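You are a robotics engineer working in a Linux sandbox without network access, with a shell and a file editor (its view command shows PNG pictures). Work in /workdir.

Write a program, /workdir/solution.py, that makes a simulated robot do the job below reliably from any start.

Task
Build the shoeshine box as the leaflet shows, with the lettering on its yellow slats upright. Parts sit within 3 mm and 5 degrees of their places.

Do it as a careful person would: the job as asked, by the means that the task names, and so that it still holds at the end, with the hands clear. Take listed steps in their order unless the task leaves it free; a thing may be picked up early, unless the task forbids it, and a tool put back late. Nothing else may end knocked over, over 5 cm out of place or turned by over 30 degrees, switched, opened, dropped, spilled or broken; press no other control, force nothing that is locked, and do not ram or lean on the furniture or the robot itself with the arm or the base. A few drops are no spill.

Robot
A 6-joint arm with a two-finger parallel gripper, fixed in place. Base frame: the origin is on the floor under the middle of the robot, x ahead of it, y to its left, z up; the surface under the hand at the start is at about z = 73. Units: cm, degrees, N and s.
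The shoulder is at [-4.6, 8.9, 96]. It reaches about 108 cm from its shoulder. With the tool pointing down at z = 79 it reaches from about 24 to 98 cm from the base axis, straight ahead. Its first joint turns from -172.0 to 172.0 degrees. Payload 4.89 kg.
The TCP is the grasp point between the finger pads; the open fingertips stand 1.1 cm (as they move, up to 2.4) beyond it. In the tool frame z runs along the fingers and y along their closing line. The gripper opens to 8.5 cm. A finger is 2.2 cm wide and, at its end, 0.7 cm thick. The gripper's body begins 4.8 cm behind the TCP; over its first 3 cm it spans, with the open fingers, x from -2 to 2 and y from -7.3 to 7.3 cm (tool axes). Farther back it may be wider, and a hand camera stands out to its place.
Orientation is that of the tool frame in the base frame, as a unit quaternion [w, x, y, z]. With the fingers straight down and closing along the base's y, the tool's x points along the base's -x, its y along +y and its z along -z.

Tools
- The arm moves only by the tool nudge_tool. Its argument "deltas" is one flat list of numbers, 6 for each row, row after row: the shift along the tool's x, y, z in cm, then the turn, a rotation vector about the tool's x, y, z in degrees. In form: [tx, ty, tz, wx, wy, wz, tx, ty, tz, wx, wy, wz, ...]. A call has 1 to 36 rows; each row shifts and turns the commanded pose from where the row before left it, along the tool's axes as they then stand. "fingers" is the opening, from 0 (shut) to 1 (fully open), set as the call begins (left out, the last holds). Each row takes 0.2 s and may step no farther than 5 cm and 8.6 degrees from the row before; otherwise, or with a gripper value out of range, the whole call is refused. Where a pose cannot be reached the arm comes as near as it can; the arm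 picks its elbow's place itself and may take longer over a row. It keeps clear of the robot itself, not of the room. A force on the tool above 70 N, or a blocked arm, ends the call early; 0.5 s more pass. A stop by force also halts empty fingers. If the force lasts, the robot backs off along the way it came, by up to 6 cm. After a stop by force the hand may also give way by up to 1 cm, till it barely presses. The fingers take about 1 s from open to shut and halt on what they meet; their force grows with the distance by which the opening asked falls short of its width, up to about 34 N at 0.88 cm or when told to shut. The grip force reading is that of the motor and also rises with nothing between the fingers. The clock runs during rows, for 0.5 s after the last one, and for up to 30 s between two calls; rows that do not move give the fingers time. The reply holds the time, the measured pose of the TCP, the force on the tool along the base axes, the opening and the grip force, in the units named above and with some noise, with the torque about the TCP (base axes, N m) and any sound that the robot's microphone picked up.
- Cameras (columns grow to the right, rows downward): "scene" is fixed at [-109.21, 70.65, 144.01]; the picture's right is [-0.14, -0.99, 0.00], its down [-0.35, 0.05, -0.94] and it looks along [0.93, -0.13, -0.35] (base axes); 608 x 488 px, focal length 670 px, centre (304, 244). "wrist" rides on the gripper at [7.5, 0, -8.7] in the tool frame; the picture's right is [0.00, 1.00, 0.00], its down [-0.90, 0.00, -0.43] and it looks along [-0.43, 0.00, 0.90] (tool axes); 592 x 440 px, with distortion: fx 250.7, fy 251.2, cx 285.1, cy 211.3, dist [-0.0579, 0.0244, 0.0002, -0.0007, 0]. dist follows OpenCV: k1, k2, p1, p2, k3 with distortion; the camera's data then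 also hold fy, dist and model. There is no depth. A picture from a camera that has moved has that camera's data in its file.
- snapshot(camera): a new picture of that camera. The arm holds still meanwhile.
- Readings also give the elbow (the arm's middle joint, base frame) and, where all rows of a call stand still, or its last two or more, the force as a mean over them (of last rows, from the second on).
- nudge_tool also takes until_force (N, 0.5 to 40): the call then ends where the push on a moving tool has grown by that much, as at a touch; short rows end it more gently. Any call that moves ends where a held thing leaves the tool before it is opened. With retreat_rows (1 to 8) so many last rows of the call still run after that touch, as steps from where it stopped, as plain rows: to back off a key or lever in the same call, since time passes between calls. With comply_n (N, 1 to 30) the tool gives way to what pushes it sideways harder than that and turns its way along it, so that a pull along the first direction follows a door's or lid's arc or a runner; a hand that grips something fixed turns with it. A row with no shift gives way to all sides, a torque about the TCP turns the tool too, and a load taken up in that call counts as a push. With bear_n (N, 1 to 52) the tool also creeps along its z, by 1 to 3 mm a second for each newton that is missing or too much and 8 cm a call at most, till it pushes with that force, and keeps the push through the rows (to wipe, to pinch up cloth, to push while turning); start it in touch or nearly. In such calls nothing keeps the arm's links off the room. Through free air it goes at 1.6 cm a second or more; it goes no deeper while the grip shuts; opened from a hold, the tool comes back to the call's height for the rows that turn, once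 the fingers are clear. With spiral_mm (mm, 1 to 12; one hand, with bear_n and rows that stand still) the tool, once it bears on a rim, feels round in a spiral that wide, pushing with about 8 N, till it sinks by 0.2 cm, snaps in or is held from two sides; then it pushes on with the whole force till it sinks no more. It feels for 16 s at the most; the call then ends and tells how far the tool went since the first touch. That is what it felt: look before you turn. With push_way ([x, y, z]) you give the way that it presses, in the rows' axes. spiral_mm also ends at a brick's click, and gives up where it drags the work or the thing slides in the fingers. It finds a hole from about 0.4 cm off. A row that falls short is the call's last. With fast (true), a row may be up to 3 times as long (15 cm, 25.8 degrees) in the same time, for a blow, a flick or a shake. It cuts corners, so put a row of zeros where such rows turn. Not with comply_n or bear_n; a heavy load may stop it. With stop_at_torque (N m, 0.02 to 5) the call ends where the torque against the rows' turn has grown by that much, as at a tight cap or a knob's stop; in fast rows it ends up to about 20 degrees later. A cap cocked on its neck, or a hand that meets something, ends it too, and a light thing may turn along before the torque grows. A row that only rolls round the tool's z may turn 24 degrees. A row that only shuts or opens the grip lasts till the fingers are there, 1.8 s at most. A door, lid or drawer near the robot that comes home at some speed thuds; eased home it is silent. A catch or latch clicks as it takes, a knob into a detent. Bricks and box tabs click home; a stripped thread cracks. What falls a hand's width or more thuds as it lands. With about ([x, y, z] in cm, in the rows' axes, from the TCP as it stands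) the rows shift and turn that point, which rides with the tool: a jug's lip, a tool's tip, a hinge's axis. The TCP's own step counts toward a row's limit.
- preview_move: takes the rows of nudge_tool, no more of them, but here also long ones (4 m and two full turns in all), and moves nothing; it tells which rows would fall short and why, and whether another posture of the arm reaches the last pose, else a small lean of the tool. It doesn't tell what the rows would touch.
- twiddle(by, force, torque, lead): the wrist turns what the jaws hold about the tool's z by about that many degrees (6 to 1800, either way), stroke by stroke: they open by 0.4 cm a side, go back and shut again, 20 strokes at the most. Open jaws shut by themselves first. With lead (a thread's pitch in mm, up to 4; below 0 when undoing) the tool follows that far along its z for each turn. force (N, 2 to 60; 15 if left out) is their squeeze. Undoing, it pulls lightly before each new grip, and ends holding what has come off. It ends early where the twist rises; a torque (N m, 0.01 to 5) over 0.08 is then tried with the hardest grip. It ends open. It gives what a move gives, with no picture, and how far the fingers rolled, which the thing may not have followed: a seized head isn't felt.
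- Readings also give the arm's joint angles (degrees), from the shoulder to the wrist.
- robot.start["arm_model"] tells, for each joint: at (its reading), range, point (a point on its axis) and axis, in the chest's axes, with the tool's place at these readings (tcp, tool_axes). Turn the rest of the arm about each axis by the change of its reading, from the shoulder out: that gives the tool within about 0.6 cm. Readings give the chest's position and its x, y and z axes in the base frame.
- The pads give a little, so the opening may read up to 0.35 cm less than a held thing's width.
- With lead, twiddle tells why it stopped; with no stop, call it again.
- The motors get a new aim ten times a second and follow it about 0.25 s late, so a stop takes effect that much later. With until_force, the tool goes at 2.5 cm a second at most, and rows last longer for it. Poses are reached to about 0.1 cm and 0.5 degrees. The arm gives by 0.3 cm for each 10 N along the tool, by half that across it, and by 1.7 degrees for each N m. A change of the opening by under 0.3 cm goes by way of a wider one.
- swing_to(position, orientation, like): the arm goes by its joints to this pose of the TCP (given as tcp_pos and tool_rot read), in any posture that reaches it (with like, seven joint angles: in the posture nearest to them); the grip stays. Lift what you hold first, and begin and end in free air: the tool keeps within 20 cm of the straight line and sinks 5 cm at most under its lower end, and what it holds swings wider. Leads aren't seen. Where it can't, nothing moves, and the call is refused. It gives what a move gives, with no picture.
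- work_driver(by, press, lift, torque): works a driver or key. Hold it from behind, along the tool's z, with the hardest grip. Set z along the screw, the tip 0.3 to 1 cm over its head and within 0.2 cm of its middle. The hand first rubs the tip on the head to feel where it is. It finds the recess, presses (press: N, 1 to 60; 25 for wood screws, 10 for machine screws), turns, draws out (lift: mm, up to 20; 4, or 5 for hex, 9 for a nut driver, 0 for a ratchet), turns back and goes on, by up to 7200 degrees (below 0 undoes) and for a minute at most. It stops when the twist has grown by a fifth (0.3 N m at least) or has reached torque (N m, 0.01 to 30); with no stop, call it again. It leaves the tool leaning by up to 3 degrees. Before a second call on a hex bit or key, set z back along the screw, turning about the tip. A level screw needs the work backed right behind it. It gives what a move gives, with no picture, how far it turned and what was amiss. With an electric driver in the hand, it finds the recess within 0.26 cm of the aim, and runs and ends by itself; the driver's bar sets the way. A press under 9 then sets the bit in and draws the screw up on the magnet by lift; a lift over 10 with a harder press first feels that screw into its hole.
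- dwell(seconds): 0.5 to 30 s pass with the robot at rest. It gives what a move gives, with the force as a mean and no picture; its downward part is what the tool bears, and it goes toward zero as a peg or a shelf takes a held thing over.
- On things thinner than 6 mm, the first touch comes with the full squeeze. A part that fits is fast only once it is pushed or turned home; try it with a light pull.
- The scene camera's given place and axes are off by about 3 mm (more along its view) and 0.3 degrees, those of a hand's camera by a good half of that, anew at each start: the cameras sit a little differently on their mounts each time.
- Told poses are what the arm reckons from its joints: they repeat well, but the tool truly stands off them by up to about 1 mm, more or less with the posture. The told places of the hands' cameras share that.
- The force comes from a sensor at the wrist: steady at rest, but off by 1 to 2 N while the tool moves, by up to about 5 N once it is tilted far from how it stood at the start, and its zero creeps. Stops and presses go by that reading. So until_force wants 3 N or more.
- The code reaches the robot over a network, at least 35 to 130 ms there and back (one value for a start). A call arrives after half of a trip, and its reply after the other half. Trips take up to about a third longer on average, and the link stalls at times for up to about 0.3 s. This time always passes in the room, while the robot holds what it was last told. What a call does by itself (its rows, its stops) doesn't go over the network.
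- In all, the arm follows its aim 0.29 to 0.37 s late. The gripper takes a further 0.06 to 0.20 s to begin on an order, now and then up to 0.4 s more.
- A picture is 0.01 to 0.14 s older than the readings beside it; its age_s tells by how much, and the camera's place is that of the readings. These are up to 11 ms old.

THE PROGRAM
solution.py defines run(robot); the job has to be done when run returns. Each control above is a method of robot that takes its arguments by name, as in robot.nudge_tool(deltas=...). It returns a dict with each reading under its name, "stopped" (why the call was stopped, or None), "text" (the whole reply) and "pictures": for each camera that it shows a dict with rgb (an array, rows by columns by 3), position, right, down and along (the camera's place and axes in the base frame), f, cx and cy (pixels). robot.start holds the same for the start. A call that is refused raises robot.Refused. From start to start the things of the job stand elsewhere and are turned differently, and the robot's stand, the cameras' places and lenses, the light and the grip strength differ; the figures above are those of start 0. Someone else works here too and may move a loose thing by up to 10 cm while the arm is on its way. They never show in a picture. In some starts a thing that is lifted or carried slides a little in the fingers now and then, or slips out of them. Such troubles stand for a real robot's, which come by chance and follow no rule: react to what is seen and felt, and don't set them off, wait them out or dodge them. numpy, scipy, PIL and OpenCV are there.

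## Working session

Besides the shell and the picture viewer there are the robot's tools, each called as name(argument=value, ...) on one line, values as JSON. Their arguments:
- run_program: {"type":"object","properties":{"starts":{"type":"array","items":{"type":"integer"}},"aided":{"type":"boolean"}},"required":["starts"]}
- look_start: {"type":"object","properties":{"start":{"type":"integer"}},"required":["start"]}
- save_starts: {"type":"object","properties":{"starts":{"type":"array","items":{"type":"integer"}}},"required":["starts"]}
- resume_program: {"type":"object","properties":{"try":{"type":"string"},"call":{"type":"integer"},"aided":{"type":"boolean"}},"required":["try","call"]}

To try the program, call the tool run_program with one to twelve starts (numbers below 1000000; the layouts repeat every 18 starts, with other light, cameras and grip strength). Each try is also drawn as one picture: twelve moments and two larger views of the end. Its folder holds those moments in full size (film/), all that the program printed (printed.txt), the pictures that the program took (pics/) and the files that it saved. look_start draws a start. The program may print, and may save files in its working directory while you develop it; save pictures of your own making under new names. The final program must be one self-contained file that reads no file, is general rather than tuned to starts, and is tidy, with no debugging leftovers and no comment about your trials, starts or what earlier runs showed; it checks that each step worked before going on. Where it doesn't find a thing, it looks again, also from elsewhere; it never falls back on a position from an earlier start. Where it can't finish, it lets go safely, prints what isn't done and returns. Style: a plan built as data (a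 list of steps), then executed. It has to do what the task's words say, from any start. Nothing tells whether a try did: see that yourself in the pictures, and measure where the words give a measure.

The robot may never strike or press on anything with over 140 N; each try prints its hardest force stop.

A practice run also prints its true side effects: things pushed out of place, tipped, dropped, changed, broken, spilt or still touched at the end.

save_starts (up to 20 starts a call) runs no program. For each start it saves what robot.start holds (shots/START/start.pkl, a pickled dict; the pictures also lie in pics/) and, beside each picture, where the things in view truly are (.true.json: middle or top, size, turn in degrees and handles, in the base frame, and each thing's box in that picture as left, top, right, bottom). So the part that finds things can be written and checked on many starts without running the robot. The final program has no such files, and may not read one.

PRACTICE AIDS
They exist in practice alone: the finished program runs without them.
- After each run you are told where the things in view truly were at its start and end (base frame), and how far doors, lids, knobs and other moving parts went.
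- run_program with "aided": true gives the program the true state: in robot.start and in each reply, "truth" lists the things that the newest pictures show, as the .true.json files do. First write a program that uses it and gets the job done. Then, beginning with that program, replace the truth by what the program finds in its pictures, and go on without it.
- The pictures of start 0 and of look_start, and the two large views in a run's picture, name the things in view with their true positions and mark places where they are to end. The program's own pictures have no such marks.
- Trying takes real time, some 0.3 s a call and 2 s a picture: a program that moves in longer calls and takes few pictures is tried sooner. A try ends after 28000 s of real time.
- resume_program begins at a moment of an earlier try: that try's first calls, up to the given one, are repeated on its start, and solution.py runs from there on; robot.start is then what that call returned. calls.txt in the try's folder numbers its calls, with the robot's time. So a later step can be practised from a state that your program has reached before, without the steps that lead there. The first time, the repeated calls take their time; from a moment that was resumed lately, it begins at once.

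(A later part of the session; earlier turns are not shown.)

```bash
cd /workdir && cat src/g_plan.py
```

```text
# ---------------------------------------------------------------- the plan

@dataclass(eq=False)
class Step:
    """One part of the box: where it sits on the floor board, the parts that guide it there,
    and the poses by which it comes to that seat."""
    name: str
    shape: Shape
    seat: np.ndarray
    guides: tuple
    way: list


def dropped(depth):
    return [shift(z=depth + 0.4)]


def threaded(depth):
    """A slat dips one end past a panel's edge and leans on that panel, so that the other end has room."""
    dip = turn(Y, 4)
    return [shift(-0.4, 0, depth + 1.4) @ dip, shift(-0.4, 0, depth) @ dip, shift(0.25, 0, depth) @ dip,
            shift(0.25, 0, depth - 0.75), shift(0, 0, depth - 0.9)]


DECK = shift(z=0.8)
PLAN = [
    Step("first end panel", PANEL, DECK @ shift(x=-SLOT_X), (FLOOR,), dropped(1.3)),
    Step("second end panel", PANEL, DECK @ shift(x=SLOT_X) @ turn(Z, 180), (FLOOR,), dropped(1.3)),
    Step("first yellow slat", SLAT, DECK @ shift(0, -GROOVE_Y, 1.75), (FLOOR, PANEL), threaded(9.5)),
    Step("second yellow slat", SLAT, DECK @ shift(0, GROOVE_Y, 1.75), (FLOOR, PANEL), threaded(9.5)),
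    Step("first notched slat", NOTCHED, DECK @ shift(0, -GROOVE_Y, 5.25), (FLOOR, PANEL), threaded(6.0)),
    Step("second notched slat", NOTCHED, DECK @ shift(0, GROOVE_Y, 5.25), (FLOOR, PANEL), threaded(6.0)),
    Step("first divider", DIVIDER, DECK @ shift(x=-NOTCH_X), (NOTCHED,), dropped(7.0)),
    Step("second divider", DIVIDER, DECK @ shift(x=NOTCH_X), (NOTCHED,), dropped(7.0)),
    Step("third divider", DIVIDER, DECK, (NOTCHED,), dropped(7.0)),
    Step("top board", TOP, DECK @ shift(z=14.2), (PANEL,), dropped(1.3)),
    Step("heel tread", HEEL, DECK @ shift(-6.7, 0, 14.9), (TOP,), dropped(1.1)),
    Step("sole tread", SOLE, DECK @ shift(6.6, 0, 14.9), (TOP,), dropped(1.1)),
]

# A flat slat is leaned on an edge of the floor board and pushed upright against it. An edge's y points outward.
LEDGES = [turn(Z, side) @ shift(along, out, 0.8) for along in either(0, 3, 6)
          for side, out in ((0, 8.2), (180, 8.2), (90, 13.5), (270, 13.5))]
LEANING = shift(z=0.08) @ turn(X, 65) @ shift(0, 0.4, -1.15)
LEANED = [turn(X, degrees) @ shift(0, 0.4, 1.57 - 1.6 / np.cos(np.radians(degrees))) for degrees in (54, 61, 44)]
STOOD_UP = [turn(X, degrees) @ shift(0, 0.45, 0.15) for degrees in (0, 14, 28)]
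PUSH_OPENING = 7.0
PUSH = [hand_pose((0, out, height - 1.6 + fingertip(PUSH_OPENING)), -90)
        for out, height in ((5.0, 6.0), (5.0, 0.45), (1.85, 0.14))]

# A flat divider is laid with its ears on the notched slats; it swings down about these lines and hangs upright.
RAILS = [DECK @ turn(Z, side) @ shift(x, 0, 7.0) for x in (2.6, 2.0, 1.4) for side in (0, 180)]
BY_THE_EARS = shift(-0.3, 0, -5.85)

HOVER = 2.6
OFFSETS = [(0, 0), (0, 0), (0.17, 0), (-0.17, 0), (0, 0.17), (0, -0.17)]  # where a seat is felt for
PLAIN, FAIR, ANY = 7.0, 11.0, 100.0  # how awkward a grip may be
SLANT, TIPPING_SLANT = 52.0, 76.0  # how far the fingers may point from straight down, also to tip a part over


@dataclass
class Job:
    """An action of the workshop on a thing, the grip by which that is taken first, and what the action is given."""
    action: str
    thing: Thing
    grip: Grip
    given: tuple


def in_seat(room, step, part):
    """Whether a part is where a step wants it, with no corner standing proud."""
    seat, shape = room.floor.T @ step.seat, part.shape
    T = min((part.T @ flip for flip in shape.flips), key=lambda T: gap(T, seat)[1])
    return (shape is step.shape and np.linalg.norm((part.middle - apply(seat, shape.middle))[:2]) < 0.33
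            and gap(T, seat)[1] < 5.0 and np.abs(apply(T - seat, shape.corners)[:, 2]).max() < 0.55)


def rate_grips(room, thing):
    """How awkward each grip is for a thing where it lies; endless where the table forbids it."""
    grips, (tips, ways, costs) = all_grips(thing.shape), grip_table(thing.shape)
    tips, slants = apply(thing.T, tips), np.degrees(np.arccos(np.clip(-ways @ thing.T[2, :3], -1, 1)))
    costs = costs + slants / 20
    costs += 4 * np.sqrt((look_up(room.racks, tips) & (tips[..., 2] < TABLE + 1.35)).mean(1))
    for grip in room.failed:
        if grip in grips:
            costs[grips.index(grip)] += 1.5
    for bump in room.bumps:
        costs += 4 * ((np.linalg.norm(tips[..., :2] - bump[:2], axis=2) < 1.5) & (tips[..., 2] < bump[2] + 0.2)).any(1)
    return np.where((slants < SLANT) & (tips[..., 2].min(1) > TABLE + 0.1), costs, np.inf)


def can_lift(room, thing):
    """Whether nothing lies on a thing: on its way up it gets no deeper into another than it seems to be now."""
    return all(separation(Thing(thing.shape, raised(thing.T, height)), other, 0.0) >= min(-0.3, now - 0.15)
               for other in room.things if other is not thing
               for now in [separation(thing, other, 0.0)] for height in (0.7, 1.4, 2.2, 3, 5))


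def swinging(thing, grip):
    """Tool poses that raise a lying part's top over its foot, till the part hangs straight under the hand."""
    foot, lean = pose(apply(thing.T, [0, 0, thing.shape.corners[:, 2].min()])), lean_and_yaw(thing.T)[0]
    hands = Arm.line(grip.hand, inv(grip.hold), 1.5)
    return [raised(foot, 1.2 * share) @ pose(rotation=matrix(-share * lean)) @ inv(foot) @ thing.T @ hand
            for share, hand in zip(np.linspace(0, 1, len(hands) + 1)[1:], hands)]


def can_take(room, thing, grip):
    tool = thing.T @ grip.hand
    if grip.swings and not room.passable(swinging(thing, grip)[::3], grip.width, 0.1, without=[thing]):
        return False
    return (all(room.hand_fits(tool @ shift(z=-back), grip.opening, 0.15) for back in (0, 1.5, 3, 5, 8))
            and all(room.hand_fits(raised(tool, up), grip.width, 0.1, [thing]) for up in (0, 3, 6))
            and all(room.posture(T) is not None for T in (tool, tool @ shift(z=-5), raised(tool, 3.5))))


def can_leave(room, thing, tool, width, margin=0.2, most_slant=SLANT):
    """Whether the hand can bring a thing down to a tool pose, open there and draw back."""
    return (slant(tool) < most_slant
            and all(room.hand_fits(T, width + 0.8, margin, [thing])
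                    for T in (tool, tool @ shift(z=-3), tool @ shift(z=-6), raised(tool, 3)))
            and all(room.posture(T, [thing]) is not None for T in (tool, tool @ shift(z=-6), raised(tool, 4))))


def can_seat(room, step, thing, hold, width, short=0.1):
    """Whether the hand can bring a thing to its seat, or to so far short of it."""
    seat = room.floor.T @ step.seat
    return (can_leave(room, thing, raised(seat, short) @ inv(hold), width)
            and room.passable([raised(seat @ step.way[0], up) @ inv(hold) for up in (0, HOVER)], width, 0.05,
                              thing, hold, room.box))


def usable_grips(room, thing, limit, costs=None):
    """The grips by which the hand can take a thing, the plainest first."""
    if can_lift(room, thing):
        costs = rate_grips(room, thing) if costs is None else costs
        for i in np.argsort(costs, kind="stable")[:np.count_nonzero(costs < limit)]:
            if can_take(room, thing, all_grips(thing.shape)[i]):
                yield all_grips(thing.shape)[i]


def can_retake(room, thing, T, limit):
    """Whether the hand could take a thing if it lay at another pose."""
    later = room.imagined()
    later.twin(room, thing).T = T
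    return any(usable_grips(later, later.twin(room, thing), limit))


def in_the_way(room, step):
    """The loose things that lie in a step's seat or over it."""
    passage = [Thing(step.shape, raised(room.floor.T @ step.seat, up))
               for up in np.arange(0, step.way[0][2, 3] + HOVER, 0.7)]
    return [thing for thing in room.loose if any(separation(place, thing, -0.1) < -0.1 for place in passage)]


def insertion(room, step, limit):
    """A job that takes a part straight to its seat. Those nearest to the box go first, before it hems them in."""
    blocking = in_the_way(room, step)
    for thing in sorted(room.loose, key=lambda part: room.floor.distance(part.corners).min()):
        if thing.shape is step.shape and all(other is thing for other in blocking):
            upright = np.array([grip.hold[2, 2] < -0.6 for grip in all_grips(thing.shape)])
            for grip in usable_grips(room, thing, limit, np.where(upright, rate_grips(room, thing), np.inf)):
                if any(can_seat(room, step, thing, grip.hold @ flip, grip.width) for flip in step.shape.flips):
                    return Job("insert", thing, grip, (step,))


def grips_across(room, thing, limit):
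    """The plainest grips that take a flat thing by two of its edges."""
    costs = np.where([grip.width > WIDE for grip in all_grips(thing.shape)], rate_grips(room, thing), np.inf)
    return list(itertools.islice(usable_grips(room, thing, limit, costs), 40))


def standing_up(room, slat, limit):
    """A job that leans a flat slat on an edge of the floor board."""
    grips = grips_across(room, slat, limit)
    needed = np.vstack([block(np.linspace(-10.4, 10.4, 22), (1.2, 2.2, 3.2), [0]),
                        block(either(3.8), (4.0, 5.0, 6.1), [0])])
    free = room.clearance([slat, *room.box])
    ledges = [room.floor.T @ ledge for ledge in LEDGES]
    for ledge in sorted(ledges, key=lambda T: (look_up(free, apply(T, needed)) < 0.7).sum()) if grips else []:
        if (look_up(room.racks, apply(ledge, needed)).mean() < 0.04
                and room.load_fits(slat.shape, ledge @ LEANING, 0.3, [slat, *room.box])
                and room.passable([ledge @ T for T in PUSH], PUSH_OPENING, 0.3, without=[slat])
                and all(can_retake(room, slat, ledge @ T, limit) for T in STOOD_UP[:2])):
            for grip, flip in itertools.product(grips, slat.shape.flips):
                goal = ledge @ LEANING @ flip
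                if can_leave(room, slat, goal @ inv(grip.hold), grip.width - 0.1, 0.1):
                    return Job("stand_up", slat, grip, (inv(room.floor.T) @ goal, inv(room.floor.T) @ ledge))


def hanging_up(room, divider, limit):
    """A job that lays a flat divider on the notched slats."""
    ready = sum(step.shape is NOTCHED for step in room.built) == 2
    for grip in grips_across(room, divider, limit)[:8] if ready else []:
        for rail, slope, lift, flip in itertools.product(RAILS, (25, 35, 12), (0.3, 0.7, 1.1), DIVIDER.flips):
            goal = raised(rail, lift) @ turn(Y, 90 - slope) @ BY_THE_EARS @ flip
            place = room.floor.T @ goal
            if (can_leave(room, divider, place @ inv(grip.hold), grip.width)
                    and all(room.load_fits(DIVIDER, raised(place, up), 0.2, [divider]) for up in range(3))):
                return Job("hang_up", divider, grip, (goal, rail @ BY_THE_EARS))


def topple(shape, up):
    """The way up, in its own frame, in which a shape comes to rest."""
    centre = np.average([solid.mean(0) for solid in shape.solids], 0, [hull.volume for hull in shape.hulls])
    nudges = 0.02 * unit(block(either(0, 1), either(0, 1), either(0, 1)))
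    while True:
        trials = unit(up + nudges)
        heights = ((centre - shape.corners) @ trials.T).max(0)
        if heights.min() > heights[0] - 1e-4:
            return up
        up = trials[heights.argmin()]


@functools.cache
def ways_up(shape):
    """The ways up in which a shape may be set down, and for each the one that it is sure to end in."""
    pairs = []
    for axis, degrees in itertools.product((X, Y), range(0, 360, 10)):
        end, *others = (topple(shape, turn(axis, degrees + error)[:3, 2]) for error in either(0, 13))
        pairs += [(end, end)] + [(turn(axis, degrees)[:3, 2], end)] * all(other @ end > 0.6 for other in others)
    return np.swapaxes(pairs, 0, 1)


def on_table(shape, up):
    """The pose of a shape that touches the table with a way up, with its middle over the origin."""
    T = pose(rotation=Rotation.align_vectors([Z], [up])[0].as_matrix())
    return pose([*-apply(T, shape.middle)[:2], TABLE - apply(T, shape.corners)[:, 2].min()]) @ T


def free_spots(room, thing, attitude):
    """Places and turns on the table that leave room around a shape's footprint, the best first."""
    free = room.clearance([thing])
    centres = block(np.arange(LOW[0], HIGH[0], 1.5), np.arange(LOW[1], HIGH[1], 1.5), [0])
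    radii = np.linalg.norm(centres[:, :2] - room.arm.base, axis=1)
    centres = centres[(look_up(free, centres) > 1.5) & (37 < radii) & (radii < 85)]
    distances = np.linalg.norm(centres - thing.middle * (1, 1, 0), axis=1)
    outline, spots = apply(attitude, thing.shape.probes[::3]), []
    for yaw in range(0, 360, 15):
        least = look_up(free, centres[:, None] + apply(turn(Z, yaw), outline)).min(1)
        twist = gap(turn(Z, yaw) @ attitude, thing.T)[1]
        scores = np.minimum(least, 4.5) - 0.02 * distances - twist / 200
        spots += [(scores[i], pose(centres[i]) @ turn(Z, yaw)) for i in np.argsort(-scores)[:60:4] if least[i] > 1.0]
    return [T for _, T in sorted(spots, key=lambda spot: -spot[0])]


def rate_set_downs(thing, grips):
    """For each grip and each way up: how poor a way that is to set the thing down, and how far it would drop."""
    starts, ends = ways_up(thing.shape)
    tools = np.array([inv(grip.hold) for grip in grips])
    slants = np.degrees(np.arccos(np.clip(-tools[:, :3, 2] @ starts.T, -1, 1)))
    tips = np.array([apply(tool, tip_corners(grip.width, grip.opening)) for tool, grip in zip(tools, grips)])
    drops = np.maximum(0, (thing.shape.corners @ starts.T).min(0) + 0.1 - (tips @ starts.T).min(1))
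    tilts = np.degrees(np.arccos(np.clip(np.abs(ends[:, 2]) if thing.shape is TOP else ends[:, 2], -1, 1)))
    costs = tilts / 4 + 3 * np.linalg.norm(starts - ends, axis=1) + slants / 30 + 5 * drops
    return np.where(slants < TIPPING_SLANT, costs, np.inf), drops, tilts


def parking(room, thing, grip, choosy=False):
    """A pose on the free table at which a grip can leave a thing, as near to upright as may be.
    Where the thing will be easy to take again is best, and if one is choosy nothing else will do."""
    shape, (starts, ends) = thing.shape, ways_up(thing.shape)
    (costs,), (drops,), tilts = rate_set_downs(thing, [grip])
    best = costs.argmin()
    start = raised(on_table(shape, starts[best]), drops[best])
    end = pose(rotation=Rotation.align_vectors([Z], [start[:3, :3] @ ends[best]])[0].as_matrix()) @ start
    end = shape.upmost(raised(end, TABLE - apply(end, shape.corners)[:, 2].min()))
    finished = room.imagined()
    finished.parts += [Thing(step.shape, room.floor.T @ step.seat) for step in PLAN if step not in room.built]
    later, free, possible = finished.twin(room, thing), room.clearance([thing]), []
    useful = tilts[best] < 100 or np.isfinite(rate_set_downs(thing, all_grips(shape))[0][:, tilts < 60]).any(1)
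    easy = 3.0 + 2 * (tilts[best] > 10) + 4 * (tilts[best] > 100)
    for spot in free_spots(room, thing, start)[:200]:
        if len(possible) < 40 and can_leave(room, thing, spot @ start @ inv(grip.hold), grip.width, 0.6, TIPPING_SLANT):
            possible.append(spot @ start)
            later.T = spot @ end
            roomy = look_up(free, apply(later.T, grip_table(shape)[0])).min(1) > 1.2
            costs = np.where(roomy & useful, rate_grips(finished, later), np.inf)
            if any(usable_grips(finished, later, min(easy, np.sort(costs)[25]), costs)):
                return possible[-1]
    return possible[0] if possible and not choosy else None


def setting_down(room, thing, limit):
    """A job that puts a thing on the free table. After a few such moves, only one that rights it is of use."""
    costs, (ends, drops, tilts) = rate_grips(room, thing), rate_set_downs(thing, all_grips(thing.shape))
    tilt_now = np.degrees(np.arccos(np.clip(thing.T[2, 2], -1, 1)))
    idle = (thing.moves > (1 if limit < ANY else 4)) & (tilts > tilt_now - 20)
    costs = np.where(costs < limit, costs + np.where(idle | (drops > 1.2), np.inf, ends).min(1), np.inf)
    for grip in itertools.islice(usable_grips(room, thing, np.inf, costs), 4):
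        if (goal := parking(room, thing, grip, limit < ANY)) is not None:
            return Job("park", thing, grip, (goal,))


def improvement(room, thing, limit):
    """A job that leaves a thing easier to take."""
    righting = tilt(thing.T) > 40 and {SLAT: standing_up, NOTCHED: standing_up, DIVIDER: hanging_up}.get(thing.shape)
    return righting and righting(room, thing, limit) or setting_down(room, thing, limit)


def dragging(room, thing):
    """A job that draws a lying thing, by the fingertips on its top, to where there is more room round it."""
    eye = thing.middle + 30 * Z
    depth = thing.shape.hit(apply(inv(thing.T), eye), -thing.T[2:3, :3])[0]
    height = thing.corners[:, 2].min() - TABLE
    stays_up = thing.shape in (PANEL, DIVIDER) or thing.shape in (SLAT, NOTCHED) and height > 0.25
    if depth == np.inf or thing.moves > 5 or height > 2.2 or stays_up and tilt(thing.T) < 15:
        return None
    free, points = room.clearance([thing]), apply(thing.T, thing.shape.probes)
    ways = [length * turn(Z, yaw)[:3, 0] for length in (3, 5, 8, 12) for yaw in range(0, 360, 20)]

    def merit(way):
        crossed = np.mean([look_up(room.racks, points + share * way).mean() for share in (0.25, 0.5, 0.75, 1)])
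        space = np.quantile(look_up(free, points + way).clip(0, 4), (0, 0.15, 0.4)).mean()
        return space - 10 * crossed - np.linalg.norm(way) / 15

    ways = [way for way in ways if look_up(room.table, points + way).mean() > 0.97]
    for way, yaw in itertools.product(sorted(ways, key=merit, reverse=True)[:24], (0, 180, 90, -90)):
        start = hand_pose(eye - (depth - fingertip(0.0)) * Z, heading(way) + yaw)
        moves = [pose(share * way + 0.3 * Z) for share in np.linspace(0, 1, 7)]
        if (all(room.load_fits(thing.shape, move @ thing.T, -0.1, [thing]) for move in moves[1:])
                and room.passable([raised(start, 5)] + [move @ start for move in moves], 0.0, 0.3, without=[thing])):
            return Job("drag", thing, None, (thing, start, way))


def remedy(room, future, step, limit):
    """A job that can be done now for a step that could not be done plainly as the room will be by then."""
    def without(where, part):
        emptier = where.imagined()
        emptier.twin(room, part).lost = True
        return emptier

    left = [room.twin(future, part) for part in future.loose]
    wanted = [room.twin(future, part) for part in in_the_way(future, step)] or [
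        part for part in left if part.shape is step.shape]
    neighbours = [part for part in left if any(separation(part, other, 5.0) < 5.0
                                               for other in wanted + [room.floor] if other is not part)]
    for part in neighbours:
        if insertion(without(future, part), step, PLAIN) and (job := improvement(room, part, limit)):
            return job
    for part in wanted:
        if job := improvement(room, part, limit):
            return job
    for part, neighbour in itertools.product(wanted, room.loose):
        if part is not neighbour and separation(part, neighbour, 5.0) < 5.0:
            emptier = without(room, neighbour)
            if improvement(emptier, emptier.twin(room, part), limit) and (job := improvement(room, neighbour, limit)):
                return job


def foresight(room, step):
    """A job for a part that this step or a later one could not get at."""
    future = room.imagined()
    for later in PLAN[PLAN.index(step):]:
        spare = [part for part in future.loose if part.shape is later.shape]
        if later not in room.built and spare:
            job = insertion(future, later, PLAIN)
            if job is None and (chore := remedy(room, future, later, FAIR)):
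                return chore
            future.install(later, job.thing if job else spare[0])


def next_job(room, step):
    """What to do next for a step. A part that the fingers cannot take, or keep missing, is drawn into the open."""
    job = (foresight(room, step) or insertion(room, step, PLAIN) or insertion(room, step, ANY)
           or remedy(room, room, step, ANY))
    if job is None or job.thing.misses > 1:
        wanted = [part for part in room.loose if part.shape is step.shape]
        stuck = [job.thing] if job else in_the_way(room, step) or wanted
        job = next(filter(None, (dragging(room, part) for part in stuck)), job)
    if job is None:
        raise Trouble("no part can be taken to its seat")
    return job
```

```bash
cd /workdir && cat src/h_hand.py src/i_eyes.py
```

```text
# ---------------------------------------------------------------- the hand

class Hand:
    """Moves the gripper through the room, and keeps track of what it holds and how."""

    def __init__(self, arm, room):
        self.arm, self.room = arm, room
        self.held = self.grip = None

    def move(self, path, **options):
        """Runs along a path; tells whether its end was reached."""
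        arm, held = self.arm, self.held
        arrived = arm.follow(path, **options)
        if held:
            if "left the tool" in arm.stop:
                arm.rest()
            held.T = arm.tool @ self.grip.hold
            if arm.width < 0.25:
                self.held, held.lost = None, True
                raise Trouble(f"the {held.shape.name} slipped out of the fingers")
            if abs(arm.width - self.grip.width) > 0.8:
                self.grip.width, self.grip.bite = arm.width, 0.0
                raise Trouble(f"the {held.shape.name} turned in the fingers")
        return arrived

    def go(self, T, step=3.0):
        return self.move(self.arm.line(self.arm.aim, T, step) + [T])

    def creep(self, T, step=0.5, force=6.0):
        """Moves in a line till the hand gets there or touches something."""
        return self.move(self.arm.line(self.arm.aim, T, step), until_force=force)

    def open(self, width):
        if abs(min(width, 8.5) - self.arm.width) > 0.2:
            self.move([self.arm.aim], fingers=min(1.0, width / 8.5))

    def travel(self, T, opening=8.5):
        """Goes to a pose by a clear way, and feels its way down to it."""
        arm = self.arm
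        load = (self.held, self.grip.hold) if self.held else ()
        across, down = self.room.route(arm.aim, T, (arm.width, arm.width if load else opening), *load)
        if not self.move(across):
            raise Trouble("the arm was stopped on its way")
        if not load:
            self.open(opening)
        if not self.move(down + [T], until_force=9.0):
            raise Trouble("the hand met something on its way")
        arm.trim()

    def align(self, T, point):
        """Brings a point that rides with the tool to where it is at the pose T, as seen from above."""
        arm = self.arm
        arrived = self.move(arm.line(arm.aim, T, 0.5) + [T], until_force=6.0)
        for _ in range(3):
            miss = apply(T, point) - apply(arm.tool, point)
            if arrived and np.linalg.norm(miss[:2]) > 0.05:
                self.move([pose(0.8 * miss) @ arm.aim] * 2)
        return arrived

    def press(self, goal):
        """Lowers the tool to a pose and pushes there."""
        arm = self.arm
        self.move([arm.aim] * 3)
        idle, push, free_below = arm.force[2], 0.0, np.inf
        for _ in range(14):
            above = arm.aim[2, 3] - goal[2, 3]
            if 0.4 < above < free_below and push < 3:
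                self.creep(raised(arm.aim, -above - 0.2), 0.2, 9.0)
                self.move([arm.aim] * 3)
                free_below = arm.aim[2, 3] - goal[2, 3] - 0.7
            else:
                deeper = raised(arm.aim, -0.25)
                self.move(arm.line(arm.aim, deeper, 0.1) + [deeper] * 3)
            push = arm.force[2] - idle
            if push > 10 or arm.tool[2, 3] < goal[2, 3] - 1.0:
                break

    def close_on(self, thing, grip):
        """Shuts the fingers on a thing that lies between them; only lightly if it is to swing."""
        arm = self.arm
        arm.follow([arm.aim], fingers=(grip.width - 0.17) / 8.5 if grip.swings else 0.0)
        arm.rest()
        if not -0.85 < arm.width - grip.width < 0.5 or arm.width < 0.25:
            self.open(grip.opening)
            thing.lost = True
            raise Trouble(f"the fingers missed the {thing.shape.name}")
        miss = inv(arm.tool) @ thing.T @ grip.hand
        self.held = thing
        self.grip = replace(grip, hold=shift(x=miss[0, 3], z=miss[2, 3]) @ grip.hold, width=arm.width,
                            bite=grip.bite - miss[2, 3])

    def release(self, spread=0.9):
        """Opens the fingers and draws them back."""
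        self.held = None
        self.open(self.arm.width + spread)
        self.back_off()

    def back_off(self):
        arm = self.arm
        for T in (arm.aim @ shift(z=-6), arm.aim @ shift(z=-4), raised(arm.aim, 3)):
            if arm.solve(T) is not None:
                self.go(T, 1.5)
                break


# ---------------------------------------------------------------- the eyes

# Where the hand camera looks at the whole table from: bearing, radius and roll against the bearing.
SURVEYS = [[(15, 52, 0), (40, 52, 0), (65, 52, 0), (90, 54, 0), (95, 76, -90), (77, 76, -90), (59, 76, -90),
            (41, 76, -90), (23, 70, -90), (30, 66, 110), (62, 72, 110)],
           [(100, 62, 70), (78, 82, 45), (52, 82, 45), (26, 80, 45), (5, 58, 70), (25, 44, -130), (50, 44, -130),
            (75, 50, -130)]]

NEARBY = 23.0  # how far round a point the views of it are searched

# The parts that are told from the drawings on the leaflet even before that is found.
BOLD = (PANEL, FLOOR, NOTCHED, SLAT)

# The agreement with a picture that a part has at least when it is where it is thought to be.
SURE = {PANEL: 0.3, SOLE: 0.35, HEEL: 0.35, FLOOR: 0.35, TOP: 0.45, SLAT: 0.5, NOTCHED: 0.5, DIVIDER: 0.5}


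def level(floor, doubt):
    """The belief that the floor board lies flat on the table, about where it is."""
    return (pose([*floor.T[:2, 3], TABLE + 0.8]) @ turn(Z, heading(floor.T[:3, 0])),
            certainty((doubt, doubt, 0.02), (0.1, 0.1, 5 * doubt)))


class Eyes:
    """Keeps what is known of the room in step with the pictures."""

    def __init__(self, robot, hand):
        self.robot, self.hand, self.arm, self.room = robot, hand, hand.arm, hand.room
        self.cameras = {"wrist": Camera(certainty(0.3, 0.2)), "scene": Camera(certainty(0.5, 0.4))}

    def look(self, camera="wrist"):
        picture, device = self.robot.snapshot(camera=camera)["pictures"][camera], self.cameras[camera]
        device.mount = device.belief[0]
        return View(picture, device, self.arm.tool, self.arm.width, self.arm.body(self.arm.joints))

    def look_twice(self):
        return [self.look(), self.look("scene")]

    def tour(self, poses):
        """Views from as many of the poses as the arm can get to."""
        arm, hand, views = self.arm, self.hand, []
        load = (hand.held, hand.grip.hold) if hand.held else ()
        hang = arm.tool[2, 3] - hand.held.corners[:, 2].min() if load else 0.0
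        for wish in poses:
            for T in [self.room.over(wish, wish[2, 3] + hang + extra) for extra in (0, 5, 10)]:
                if self.room.passable([T], arm.width if load else 8.5, 2.2, *load):
                    across, down = self.room.route(arm.aim, T, (arm.width, arm.width if load else 8.5), *load)
                    if not hand.move(across + down + [T]):
                        raise Trouble("the arm was stopped on its way")
                    if not load:
                        hand.open(8.5)
                    arm.trim()
                    views.append(self.look())
                    views[-1].clear = views[-1].clear_of(load[:1])
                    break
        return views

    def sweep(self, stations):
        return self.tour([self.arm.from_polar([bearing, radius, TABLE + 31, 0, 0, 0, bearing + roll])
                          for bearing, radius, roll in stations])

    def circle(self, point, radius=6.0, height=22.0):
        """Views of a point from four sides."""
        swing = self.arm.swing(hand_pose(point, 0))
        rolls = np.array([-135, -45, 45, 135]) * (-1 if self.arm.polar(self.arm.aim)[6] > swing else 1)
        return self.tour([pose([*point[:2], TABLE + height]) @ turn(Z, swing + roll) @ shift(x=-radius) @ DOWN
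                          for roll in rolls])

    def survey(self):
        """Finds all things, and learns how the cameras sit and where the table is free."""
        room, wrist, scene, views = self.room, self.cameras["wrist"], self.cameras["scene"], []
        for stations in SURVEYS:
            if len(room.things) <= len(room.parts):
                views += self.sweep(stations)
                white_balance(wrist, views)
                self.take_stock(BOLD, views, stations is not SURVEYS[0])
                if room.leaflet.lost and room.things:
                    room.leaflet = find_leaflet(Cloud(views), room.things)
                self.take_stock(STOCK, views, stations is not SURVEYS[0])
        if room.floor.lost:
            raise Trouble("the floor board is not to be found")
        parts = room.loose + [room.floor]
        wrist.belief = wrist.mount, certainty(0.02, 0.1, lever=32 * Z)
        room.map_table(find_racks(views, room.things))
        view = self.look("scene")
        white_balance(scene, [view])
        beliefs = {part: (part.T, certainty(0.02, 0.1)) for part in parts}
        fit(parts, [view], room.things, (12, 9, 6, 4, 3, 2, 1.5), beliefs, [scene])
        scene.belief = scene.mount, certainty(0.12, 0.3, lever=apply(inv(view.camera), room.floor.middle))

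    def take_stock(self, shapes, views, thorough):
        """Finds parts of these shapes, and by them how the hand camera sits."""
        room = self.room
        cloud = Cloud(views, without=[] if room.leaflet.lost else [room.leaflet])
        for shape in shapes:
            self.recognise(shape, STOCK[shape][1] + (tumbled(shape, (0, 1.5)) if thorough else []), cloud, views, 0.3)
        parts = [part for part in room.parts if not part.lost]
        beliefs = {} if room.floor.lost else {room.floor: level(room.floor, 10.0)}
        fit(parts, views, room.things, (3, 2, 1.5, 1.5), beliefs, [self.cameras["wrist"]])

    def recognise(self, shape, attitudes, cloud, views, least):
        """Gives the lost parts of a shape the poses at which the views show such parts."""
        room = self.room
        lost = [part for part in room.parts if part.lost and part.shape is shape and part not in room.built.values()]
        if lost:
            for part, found in zip(lost, find(shape, len(lost), attitudes, cloud, views, room.things, least)):
                part.T, part.lost = shape.upmost(found.T), False

    def rating(self, thing, views, others, enough=25):
        """The best agreement in any view that shows enough of a thing; None if no view does."""
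        return max((value for value, count in (agreement(thing, [view], others) for view in views) if count >= enough),
                   default=None)

    def confirm(self, thing, views, doubt=0.15):
        """Brings a thing's pose up to date; it counts as lost unless the views show it there."""
        fit([thing], views, self.room.things, (6, 4, 2.5, 1.5), {thing: (thing.T, certainty(doubt, 8 * doubt))})
        if (self.rating(thing, views, self.room.things, 15) or 0.0) < SURE[thing.shape] / (1 + thing.doubts / 2):
            thing.lost, thing.doubts = True, thing.doubts + 1
            raise Trouble(f"the {thing.shape.name} is not where it was")

    def check_loose(self, views, point, reach):
        """Follows the loose things near a point and marks those that are gone; tells whether all kept still."""
        still = True
        for thing in self.room.loose:
            if thing is not self.hand.held and thing.distance([point])[0] < reach:
                trial, others = Thing(thing.shape, thing.T), [other for other in self.room.things if other is not thing]
                before, count = agreement(trial, views, others)
                if count >= 45 and before < 1.3 * SURE[thing.shape]:
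                    fit([trial], views, others, (8, 6, 4, 2.5, 1.5), {trial: (thing.T, certainty(0.4, 4.0))})
                    after = agreement(trial, views, others)[0]
                    if after > max(1.3 * before, 1.3 * SURE[thing.shape]):
                        still, thing.T = still and gap(thing.T, trial.T)[0] < 0.3, trial.T
                    elif before < (0.6 if len(views) == 1 else 1.0) * SURE[thing.shape] / (1 + thing.doubts):
                        still, thing.lost, thing.doubts = False, True, thing.doubts + 1
        return still

    def fit_box(self, views, move, doubt):
        """How well the views bear the box out (None if they hardly show it), and where, starting from a move of it."""
        box = [Thing(part.shape, move @ part.T) for part in self.room.box]
        firm = [part for part in box if part.shape is not DIVIDER]
        others = [thing for thing in self.room.things if thing not in self.room.box] + box

        def rate(camera):
            own = [view for view in views if view.device is camera]
            values, counts = np.transpose([agreement(part, own, others) for part in firm])
            return values @ counts / max(1, counts.sum()), counts.sum()

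        counts = {camera: rate(camera)[1] for camera in cameras_of(views)}
        cameras = [camera for camera in counts if counts[camera] >= max(40, min(200, max(counts.values())))]
        fit(firm, [view for view in views if view.device in cameras], others,
            [reach for reach in (12, 9, 6, 4, 2.5, 1.5) if reach < 6 + 20 * doubt], {box[0]: level(box[0], doubt)},
            [camera for camera in cameras if camera is self.cameras["scene"]], rigid=True)
        return max((rate(camera)[0] for camera in cameras), default=None), box[0].T

    def put_box(self, T):
        self.room.floor.T, self.room.floor.lost = T, False
        for step, part in self.room.built.items():
            self.room.install(step, part)

    def check_box(self, views):
        """Follows the box; tells whether it is about where it was."""
        for doubt in (0.04, 0.6):
            value, T = self.fit_box(views, np.eye(4), doubt)
            if value is None:
                return not self.room.floor.lost
            if value > 0.42 / (1 + self.room.floor.doubts / 2):
                self.put_box(T)
                return True
        self.room.floor.lost = True
        return False

    def find_box(self, views, cloud):
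        """Finds a box that was moved, by an end panel or else by its floor board."""
        room = self.room
        marks = [part for part in room.box if part.shape is PANEL] or [room.floor]
        others = [thing for thing in room.things if thing not in room.box]
        moves = [found.T @ flip @ inv(mark.T) for mark in marks for flip in mark.shape.flips
                 for found in find(mark.shape, len(marks), STOCK[mark.shape][1], cloud, views, others, 0.2)]
        results = [self.fit_box(views, move, 0.5) for move in [np.eye(4)] + moves]
        value, T = max(results, key=lambda result: (result[0] or 0.0) - gap(result[1], room.floor.T)[1] / 3000)
        if (value or 0.0) > 0.3:
            room.floor.doubts += room.floor.lost and gap(T, room.floor.T)[0] < 0.2
            self.put_box(T)

    def review(self, views, point, reach, least):
        """Checks all that lies near a point against the views, and searches them for what is lost:
        first in the open, then on and among the other things."""
        def cloud(span, without):
            return Cloud(views, np.maximum(LOW, point[:2] - span), np.minimum(HIGH, point[:2] + span), without)

        room = self.room
        if not self.check_box(views) or np.linalg.norm((room.floor.middle - point)[:2]) < 12:
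            self.find_box(views, cloud(reach, []))
        self.check_loose(views, point, reach)
        heights = [part.corners[:, 2].max() - TABLE for part in room.box if part.distance([point])[0] < NEARBY / 2]
        for shape in dict.fromkeys(part.shape for part in room.parts if part.lost and part is not room.floor):
            doubts = min(part.doubts for part in room.parts if part.lost and part.shape is shape)
            bar, usual = max(least, 1.05 * SURE[shape] / (1 + doubts // 2 / 4)), STOCK[shape][1]
            in_the_open = cloud(reach, room.things)
            among = cloud(NEARBY, [thing for thing in room.things if thing.shape.colours[0] == shape.colours[0]])
            for attitudes, where, needed in (
                    (usual, in_the_open, 0.7), (usual + tumbled(shape, (0, 1.6)), in_the_open, 0.62),
                    (usual + tumbled(shape, np.arange(0, max(heights + [0]) + 2, 1.6)), among, max(bar, 0.5)),
                    (usual + tumbled(shape, (0, 1.6)), in_the_open, bar), (usual, among, bar)):
                self.recognise(shape, attitudes, where, views, needed)

    def search(self, shape, point=None):
        """Looks round a point and round each lost part's last place, then at the whole table if need be."""
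        def lost():
            return [part for part in self.room.parts
                    if part.lost and (part.shape in (shape, FLOOR) or part.doubts < 4 and part.T is not None)]

        views, places = [], [] if point is None else [point]
        for place in places + [part.middle for part in lost() if part.T is not None]:
            if place is point or lost() and all(np.linalg.norm((place - other)[:2]) > 7 for other in places):
                places.append(place)
                views += self.circle(place)
                self.review(views[-4:], place, NEARBY, 0.45)
        for stations in SURVEYS:
            if lost():
                views += self.sweep(stations)
                self.review(views, self.room.floor.middle, 100.0, 0.3)
        for part in lost():
            part.doubts += 2
        for part in lost():
            if part.shape in (shape, FLOOR) and not any(other.shape is part.shape for other in self.room.loose):
                raise Trouble(f"the {part.shape.name} is not to be found")

    def check_load(self, views):
        """Finds how the held part lies in the fingers by now."""
        held, grip, tool = self.hand.held, self.hand.grip, self.arm.tool
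        wide, tips = grip.width > WIDE, shift(z=fingertip(grip.width))
        pads = tool @ tips @ shift(z=-grip.bite / 2) @ turn(Y, heading(-tool[2, [2, 0]]))
        turns = 2.0 if wide else 0.12, 2.0, 2.0 if held.shape in (SOLE, HEEL) else 0.12
        weight = certainty((0.08, 0.012, 0.3), turns, pads[:3, :3], pads[:3, 3] - held.middle)
        slides = [shift(z=z) for z in np.arange(0, max(grip.bite, 0) + 0.4, 0.7)]
        twists = [turn(Y, degrees) for degrees in either(8, 16, 28, 42, 58, 75)]
        twists += [shift(x=x) for x in either(1.2, 2.5)]
        twists += [turn(X, degrees) for degrees in either(9, 18, 28)] * wide
        quality, T = 0.0, tool @ grip.hold
        for changes in (slides, [slide @ twist for slide in slides[::2] for twist in twists]):
            if quality < 1.35 * SURE[held.shape]:
                starts = [pads @ change @ inv(pads) @ tool @ grip.hold for change in changes]
                value = best_fit(held, views, self.room.things, starts, weight)
                if value > max(0.2, quality + 0.08):
                    quality, T = value, held.T
        held.T, hold = T, inv(tool) @ T
        grip.bite -= (inv(tips) @ hold @ inv(grip.hold) @ tips)[2, 3]
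        grip.hold = hold

    def seat(self, step, views):
        """Where a step's seat is, going by the parts that guide the new one into it."""
        room = self.room
        guides = [part for part in room.box if part.shape in step.guides]
        trials = [Thing(part.shape, part.T) for part in guides]
        fit(trials, views, [thing for thing in room.things if thing not in guides], (2.5, 1.5),
            {trials[0]: (trials[0].T, certainty((0.08, 0.08, 0.03), (0.1, 0.1, 0.4)))}, rigid=True)
        return trials[0].T @ inv(guides[0].T) @ room.floor.T @ step.seat

    def sits(self, step, part, views):
        """Whether the views show a part in its seat; one that lies under another cannot stand proud by itself.
        The part gets the pose at which they show it."""
        room, seat = self.room, self.room.floor.T @ step.seat
        part.T, starts = seat, [raised(seat, up) for up in (0, 0.7, 1.4)]
        views = [view for view in views if agreement(part, [view], room.things)[1] > 12] or [self.look()]
        above = [room.built[later] for later in PLAN[PLAN.index(step) + 1:] if later in room.built]
        if any(other.distance(apply(starts[1], part.shape.skin)).min() < -0.15 for other in above):
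            best_fit(part, views, room.things, [seat], certainty((0.1, 0.1, 0.02), 0.2))
        else:
            best_fit(part, views, room.things, starts, certainty(0.2, 2.0), 0.08)
        return in_seat(room, step, part) and (self.rating(part, views, room.things, 15) or 0.0) > 0.8 * SURE[part.shape]
```

```bash
cd /workdir && cat src/j_work.py
```

```text
# ---------------------------------------------------------------- the work

class Workshop:
    """Carries out the steps of the plan, and puts right what goes wrong."""

    def __init__(self, robot):
        self.arm = Arm(robot)
        self.room = Room(self.arm)
        self.hand = Hand(self.arm, self.room)
        self.eyes = Eyes(robot, self.hand)
        self.origins = []

    def approach(self, thing, grip):
        """Brings the open fingers to just before a thing, looking at it twice on the way."""
        room, hand, eyes = self.room, self.hand, self.eyes
        tool = thing.T @ grip.hand
        perches = [tool @ shift(z=-11), room.over(tool @ shift(z=-5), tool[2, 3] + 10), tool @ shift(z=-5)]
        perch, opening = next(((T, opening) for opening in (8.5, grip.opening) for T in perches
                               if room.passable([T], opening, 0.5)), (perches[-1], grip.opening))
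        hand.travel(perch, opening)
        views = [eyes.look()]
        eyes.confirm(thing, views)
        check_way_round(thing, views, room.things)
        distance, angle = gap(tool, thing.T @ grip.hand)
        if not eyes.check_loose(views, thing.middle, 8.0) or distance > 0.4 or angle > 10:
            raise Trouble(f"things have shifted about the {thing.shape.name}")
        hand.open(grip.opening)
        hand.go(thing.T @ grip.hand @ shift(z=-5))
        eyes.confirm(thing, [eyes.look()], 0.08)

    def pick(self, thing, grip):
        arm, hand = self.arm, self.hand
        self.approach(thing, grip)
        tool = above_table(thing.T @ grip.hand, grip)
        if not (hand.creep(tool @ shift(z=-0.9)) and hand.creep(tool, 0.2, 4.0)):
            hand.go(arm.aim @ shift(z=-0.1))
        try:
            if -(inv(tool) @ arm.tool)[2, 3] > min(0.6 * grip.bite, grip.bite - 0.22):
                raise Trouble(f"the fingers met something beside the {thing.shape.name}")
            hand.close_on(thing, grip)
        except Trouble:
            self.room.bumps += [*apply(arm.tool, block([0], both(grip.opening / 2 + 0.3), [fingertip(grip.opening)]))]
            thing.misses += 1
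            raise
        self.origins, bite, thing.misses = [] if grip.swings else [thing.T], hand.grip.bite, 0
        if grip.swings:
            if not hand.move(swinging(thing, grip)):
                raise Trouble(f"the {thing.shape.name} does not swing up")
            hand.move([arm.aim] * 5, fingers=0.0)
        hand.go(next(T for T in (raised(arm.aim, up) for up in (6, 4.5, 3.5, 0)) if arm.solve(T) is not None), 1.0)
        self.eyes.check_load(self.eyes.look_twice())
        if hand.grip.bite < 0.5 * bite - 0.1:
            raise Trouble(f"the {thing.shape.name} slid in the fingers")

    def lower(self, goal, beyond=0.3):
        """Brings the held part down to a pose, till it touches."""
        arm, room, hand, thing = self.arm, self.room, self.hand, self.hand.held
        tool = goal @ inv(hand.grip.hold)
        if not 0 < (arm.aim - tool)[2, 3] < 7 or np.linalg.norm((arm.aim - tool)[:2, 3]) > 1:
            hand.travel(raised(tool, 3.5))
            self.eyes.check_load(self.eyes.look_twice())
            tool = goal @ inv(hand.grip.hold)
        tool = above_table(tool, hand.grip)
        if not room.hand_fits(tool, hand.grip.width + 0.6, 0.0, [thing]) or room.posture(tool, [thing]) is None:
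            raise Trouble(f"the hand has no room to set the {thing.shape.name} down")
        above = pose([*tool[:2, 3], arm.aim[2, 3]], tool[:3, :3])
        if not (hand.align(above, apply(hand.grip.hold, thing.shape.middle))
                and hand.creep(raised(arm.aim, (tool - above)[2, 3] + 0.7))
                and hand.creep(raised(arm.aim, -0.7 - beyond), 0.1, 3.0)):
            hand.go(raised(arm.aim, 0.05))

    def set_down(self, goal, rest=None):
        """Lets go of the held part at a pose, and checks whether it rests where it is meant to."""
        thing = self.hand.held
        self.lower(goal)
        self.hand.release()
        thing.T, thing.moves = goal if rest is None else rest, thing.moves + 1
        try:
            self.eyes.confirm(thing, [self.eyes.look()], 0.25)
        except Trouble:
            thing.doubts = 0

    def park(self, goal):
        """Puts the held part on the free table, in the way that suits how it is held by now."""
        better = parking(self.room, self.hand.held, self.hand.grip)
        self.set_down(goal if better is None else better)

    def hang_up(self, goal, rest):
        """Lays the held divider on the notched slats, where it comes to hang upright."""
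        self.hover(goal, 3.5)
        self.set_down(self.room.floor.T @ goal, self.room.floor.T @ rest)

    def drag(self, thing, start, way):
        """Rests the shut fingers lightly on a lying thing and draws it along the table."""
        arm, hand = self.arm, self.hand
        hand.travel(raised(start, 5.0), 0.0)
        self.eyes.confirm(thing, [self.eyes.look()])
        if not (hand.creep(raised(start, 0.7)) and hand.creep(raised(start, -1.5), 0.1, 3.0)):
            hand.go(raised(arm.aim, -0.12))
            hand.creep(pose(way) @ arm.aim, 0.5, 15.0)
        hand.back_off()
        thing.T, thing.lost, thing.misses, thing.moves = pose(way) @ thing.T, True, 0, thing.moves + 1

    def stand_up(self, goal, ledge):
        """Leans the held slat on a ledge and pushes its foot in, till it stands upright."""
        room, hand, eyes, slat = self.room, self.hand, self.eyes, self.hand.held
        self.hover(goal, 3.0)
        self.lower(room.floor.T @ goal, 0.0)
        hand.release(0.7)
        slat.T = room.floor.T @ ledge @ LEANED[0]
        hand.travel(room.floor.T @ ledge @ PUSH[0], PUSH_OPENING)
        views = [eyes.look()]
        eyes.check_box(views)
        best_fit(slat, views, room.things, [room.floor.T @ ledge @ T for T in LEANED], certainty(0.4, 3.0))
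        eyes.confirm(slat, views)
        before, behind, pushed = (room.floor.T @ ledge @ T for T in PUSH)
        if not hand.creep(behind, force=4.0):
            room.racks |= covered([apply(behind, block(both(1.1), both(4.0), [0]))])
            raise Trouble("the fingers met something beside the floor board")
        hand.creep(pushed, 0.15, 5.0)
        hand.go(self.arm.aim @ shift(x=1.0, z=-0.2), 0.3)
        hand.go(before)
        views = [eyes.look()]
        best_fit(slat, views, room.things, [room.floor.T @ ledge @ T for T in STOOD_UP], certainty(0.25, 3.0), 0.0)
        eyes.confirm(slat, views)

    def hover(self, goal, height):
        """Holds the part above a pose on the box, and measures both; gives the views."""
        room, hand, eyes = self.room, self.hand, self.eyes
        for _ in range(3):
            tool = raised(room.floor.T @ goal, height) @ inv(hand.grip.hold)
            hand.travel(tool)
            views = eyes.look_twice()
            eyes.check_load(views)
            if not eyes.check_box(views):
                eyes.search(FLOOR)
            elif gap(tool, raised(room.floor.T @ goal, height) @ inv(hand.grip.hold))[0] < 1.5:
                return views
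        raise Trouble("the box and the part do not keep still")

    def insert(self, step):
        """Brings the held part into its seat and lets go of it."""
        arm, room, hand, eyes, part = self.arm, self.room, self.hand, self.eyes, self.hand.held
        for offset in OFFSETS:
            flip = next((flip for flip in part.shape.flips
                         if can_seat(room, step, part, hand.grip.hold @ flip, hand.grip.width - 0.2, 0.55)), None)
            if flip is None:
                raise Trouble(f"the {part.shape.name} cannot reach its seat as it is held")
            hand.grip.hold, self.origins = hand.grip.hold @ flip, [origin @ flip for origin in self.origins]
            views = self.hover(step.seat @ step.way[0], HOVER)
            seat = eyes.seat(step, views[:1]) @ shift(*offset)
            entry, *way, goal = (seat @ T @ inv(hand.grip.hold) for T in step.way + [np.eye(4)])
            if hand.align(entry, apply(hand.grip.hold, [0, 0, part.shape.corners[:, 2].min()])):
                fix = arm.aim @ inv(entry)
                if all(hand.creep(fix @ T, 0.25, 12.0) for T in way):
                    hand.press(goal)
                    hand.go(raised(arm.aim, 0.3))
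                    eyes.check_load(eyes.look_twice())
                    if np.abs(apply(part.T - seat, part.shape.corners)[:, 2]).max() < 0.55:
                        break
            hand.go(raised(arm.aim, max(0.0, (entry - arm.aim)[2, 3]) + 1.0), 0.5)
        else:
            raise Trouble(f"the {part.shape.name} does not go into its seat")
        hand.release()
        part.T = seat
        views = eyes.look_twice()
        eyes.check_box(views)
        if not (eyes.sits(step, part, views) or eyes.sits(step, part, eyes.circle(part.middle, 9.0, 25.0))):
            part.lost = True
            raise Trouble(f"the {part.shape.name} does not sit in its place")
        room.install(step, part)

    def do(self, job):
        try:
            if job.grip:
                self.pick(job.thing, job.grip)
            getattr(self, job.action)(*job.given)
        except Trouble:
            if not job.thing.lost:
                self.room.failed.append(job.grip)
            raise

    def let_go(self):
        """Frees the hand: a held part goes back, or to the free table, or else straight down."""
        arm, room, hand, part = self.arm, self.room, self.hand, self.hand.held
        if not part:
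            hand.back_off()
        for origin in self.origins + [None]:
            try:
                if hand.held and (goal := parking(room, part, hand.grip) if origin is None else origin) is not None:
                    self.set_down(goal)
            except Trouble as trouble:
                note(trouble)
        if hand.held:
            hand.creep(raised(arm.aim, TABLE - part.corners[:, 2].min() - 0.3), 0.3, 4.0)
            part.lost = True
            hand.release()

    def doubt(self, step):
        """Has the parts for a step that seems impossible searched for afresh; gives the place to look at first."""
        wanted = [part for part in self.room.loose if part.shape is step.shape and part is not self.hand.held]
        for part in wanted:
            part.lost = True
        return (wanted + [self.room.floor])[0].middle

    def carry_out(self, step):
        """Works till a step is done; tells whether it is."""
        room, patience, scene = self.room, 12, None
        for _ in range(24):
            if step in room.built or patience <= 0:
                break
            job = None
            try:
                if scene is not None:
                    self.let_go()
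                self.eyes.search(step.shape, scene)
                scene = None
                if seated := [part for part in room.loose if in_seat(room, step, part)]:
                    room.install(step, seated[0])
                else:
                    self.do(job := next_job(room, step))
            except Exception as trouble:
                note(f"{step.name}: {trouble}")
                patience, scene = (patience - 1, self.arm.tool[:3, 3]) if job else (patience - 3, self.doubt(step))
        return step in room.built

    def inspect(self):
        """Looks at the box from all sides; parts that are not in their places count as loose again."""
        room, eyes = self.room, self.eyes
        views = eyes.circle(room.floor.middle, 13.0, 25.0) + [eyes.look("scene")]
        if not eyes.check_box(views):
            eyes.search(FLOOR)
            return False
        for step, part in list(room.built.items()):
            if eyes.sits(step, part, views):
                room.install(step, part)
            else:
                note(f"{step.name}: it is not in its place")
                part.lost = True
                del room.built[step]
        return len(room.built) == len(PLAN)

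    def withdraw(self):
        try:
            if self.hand.held or self.arm.tool[2, 3] < TABLE + 20:
                self.let_go()
            self.hand.travel(self.room.over(self.arm.home, TABLE + 32))
        except Exception as trouble:
            note(trouble)


def run(robot):
    shop = Workshop(robot)
    try:
        shop.eyes.survey()
        for _ in range(3):
            if not all(shop.carry_out(step) for step in PLAN) or shop.inspect():
                break
    except Exception as trouble:
        note(trouble)
    shop.withdraw()
    undone = [step.name for step in PLAN if step not in shop.room.built]
    note("Not done: " + ", ".join(undone) if undone else "The shoeshine box is built.")
```

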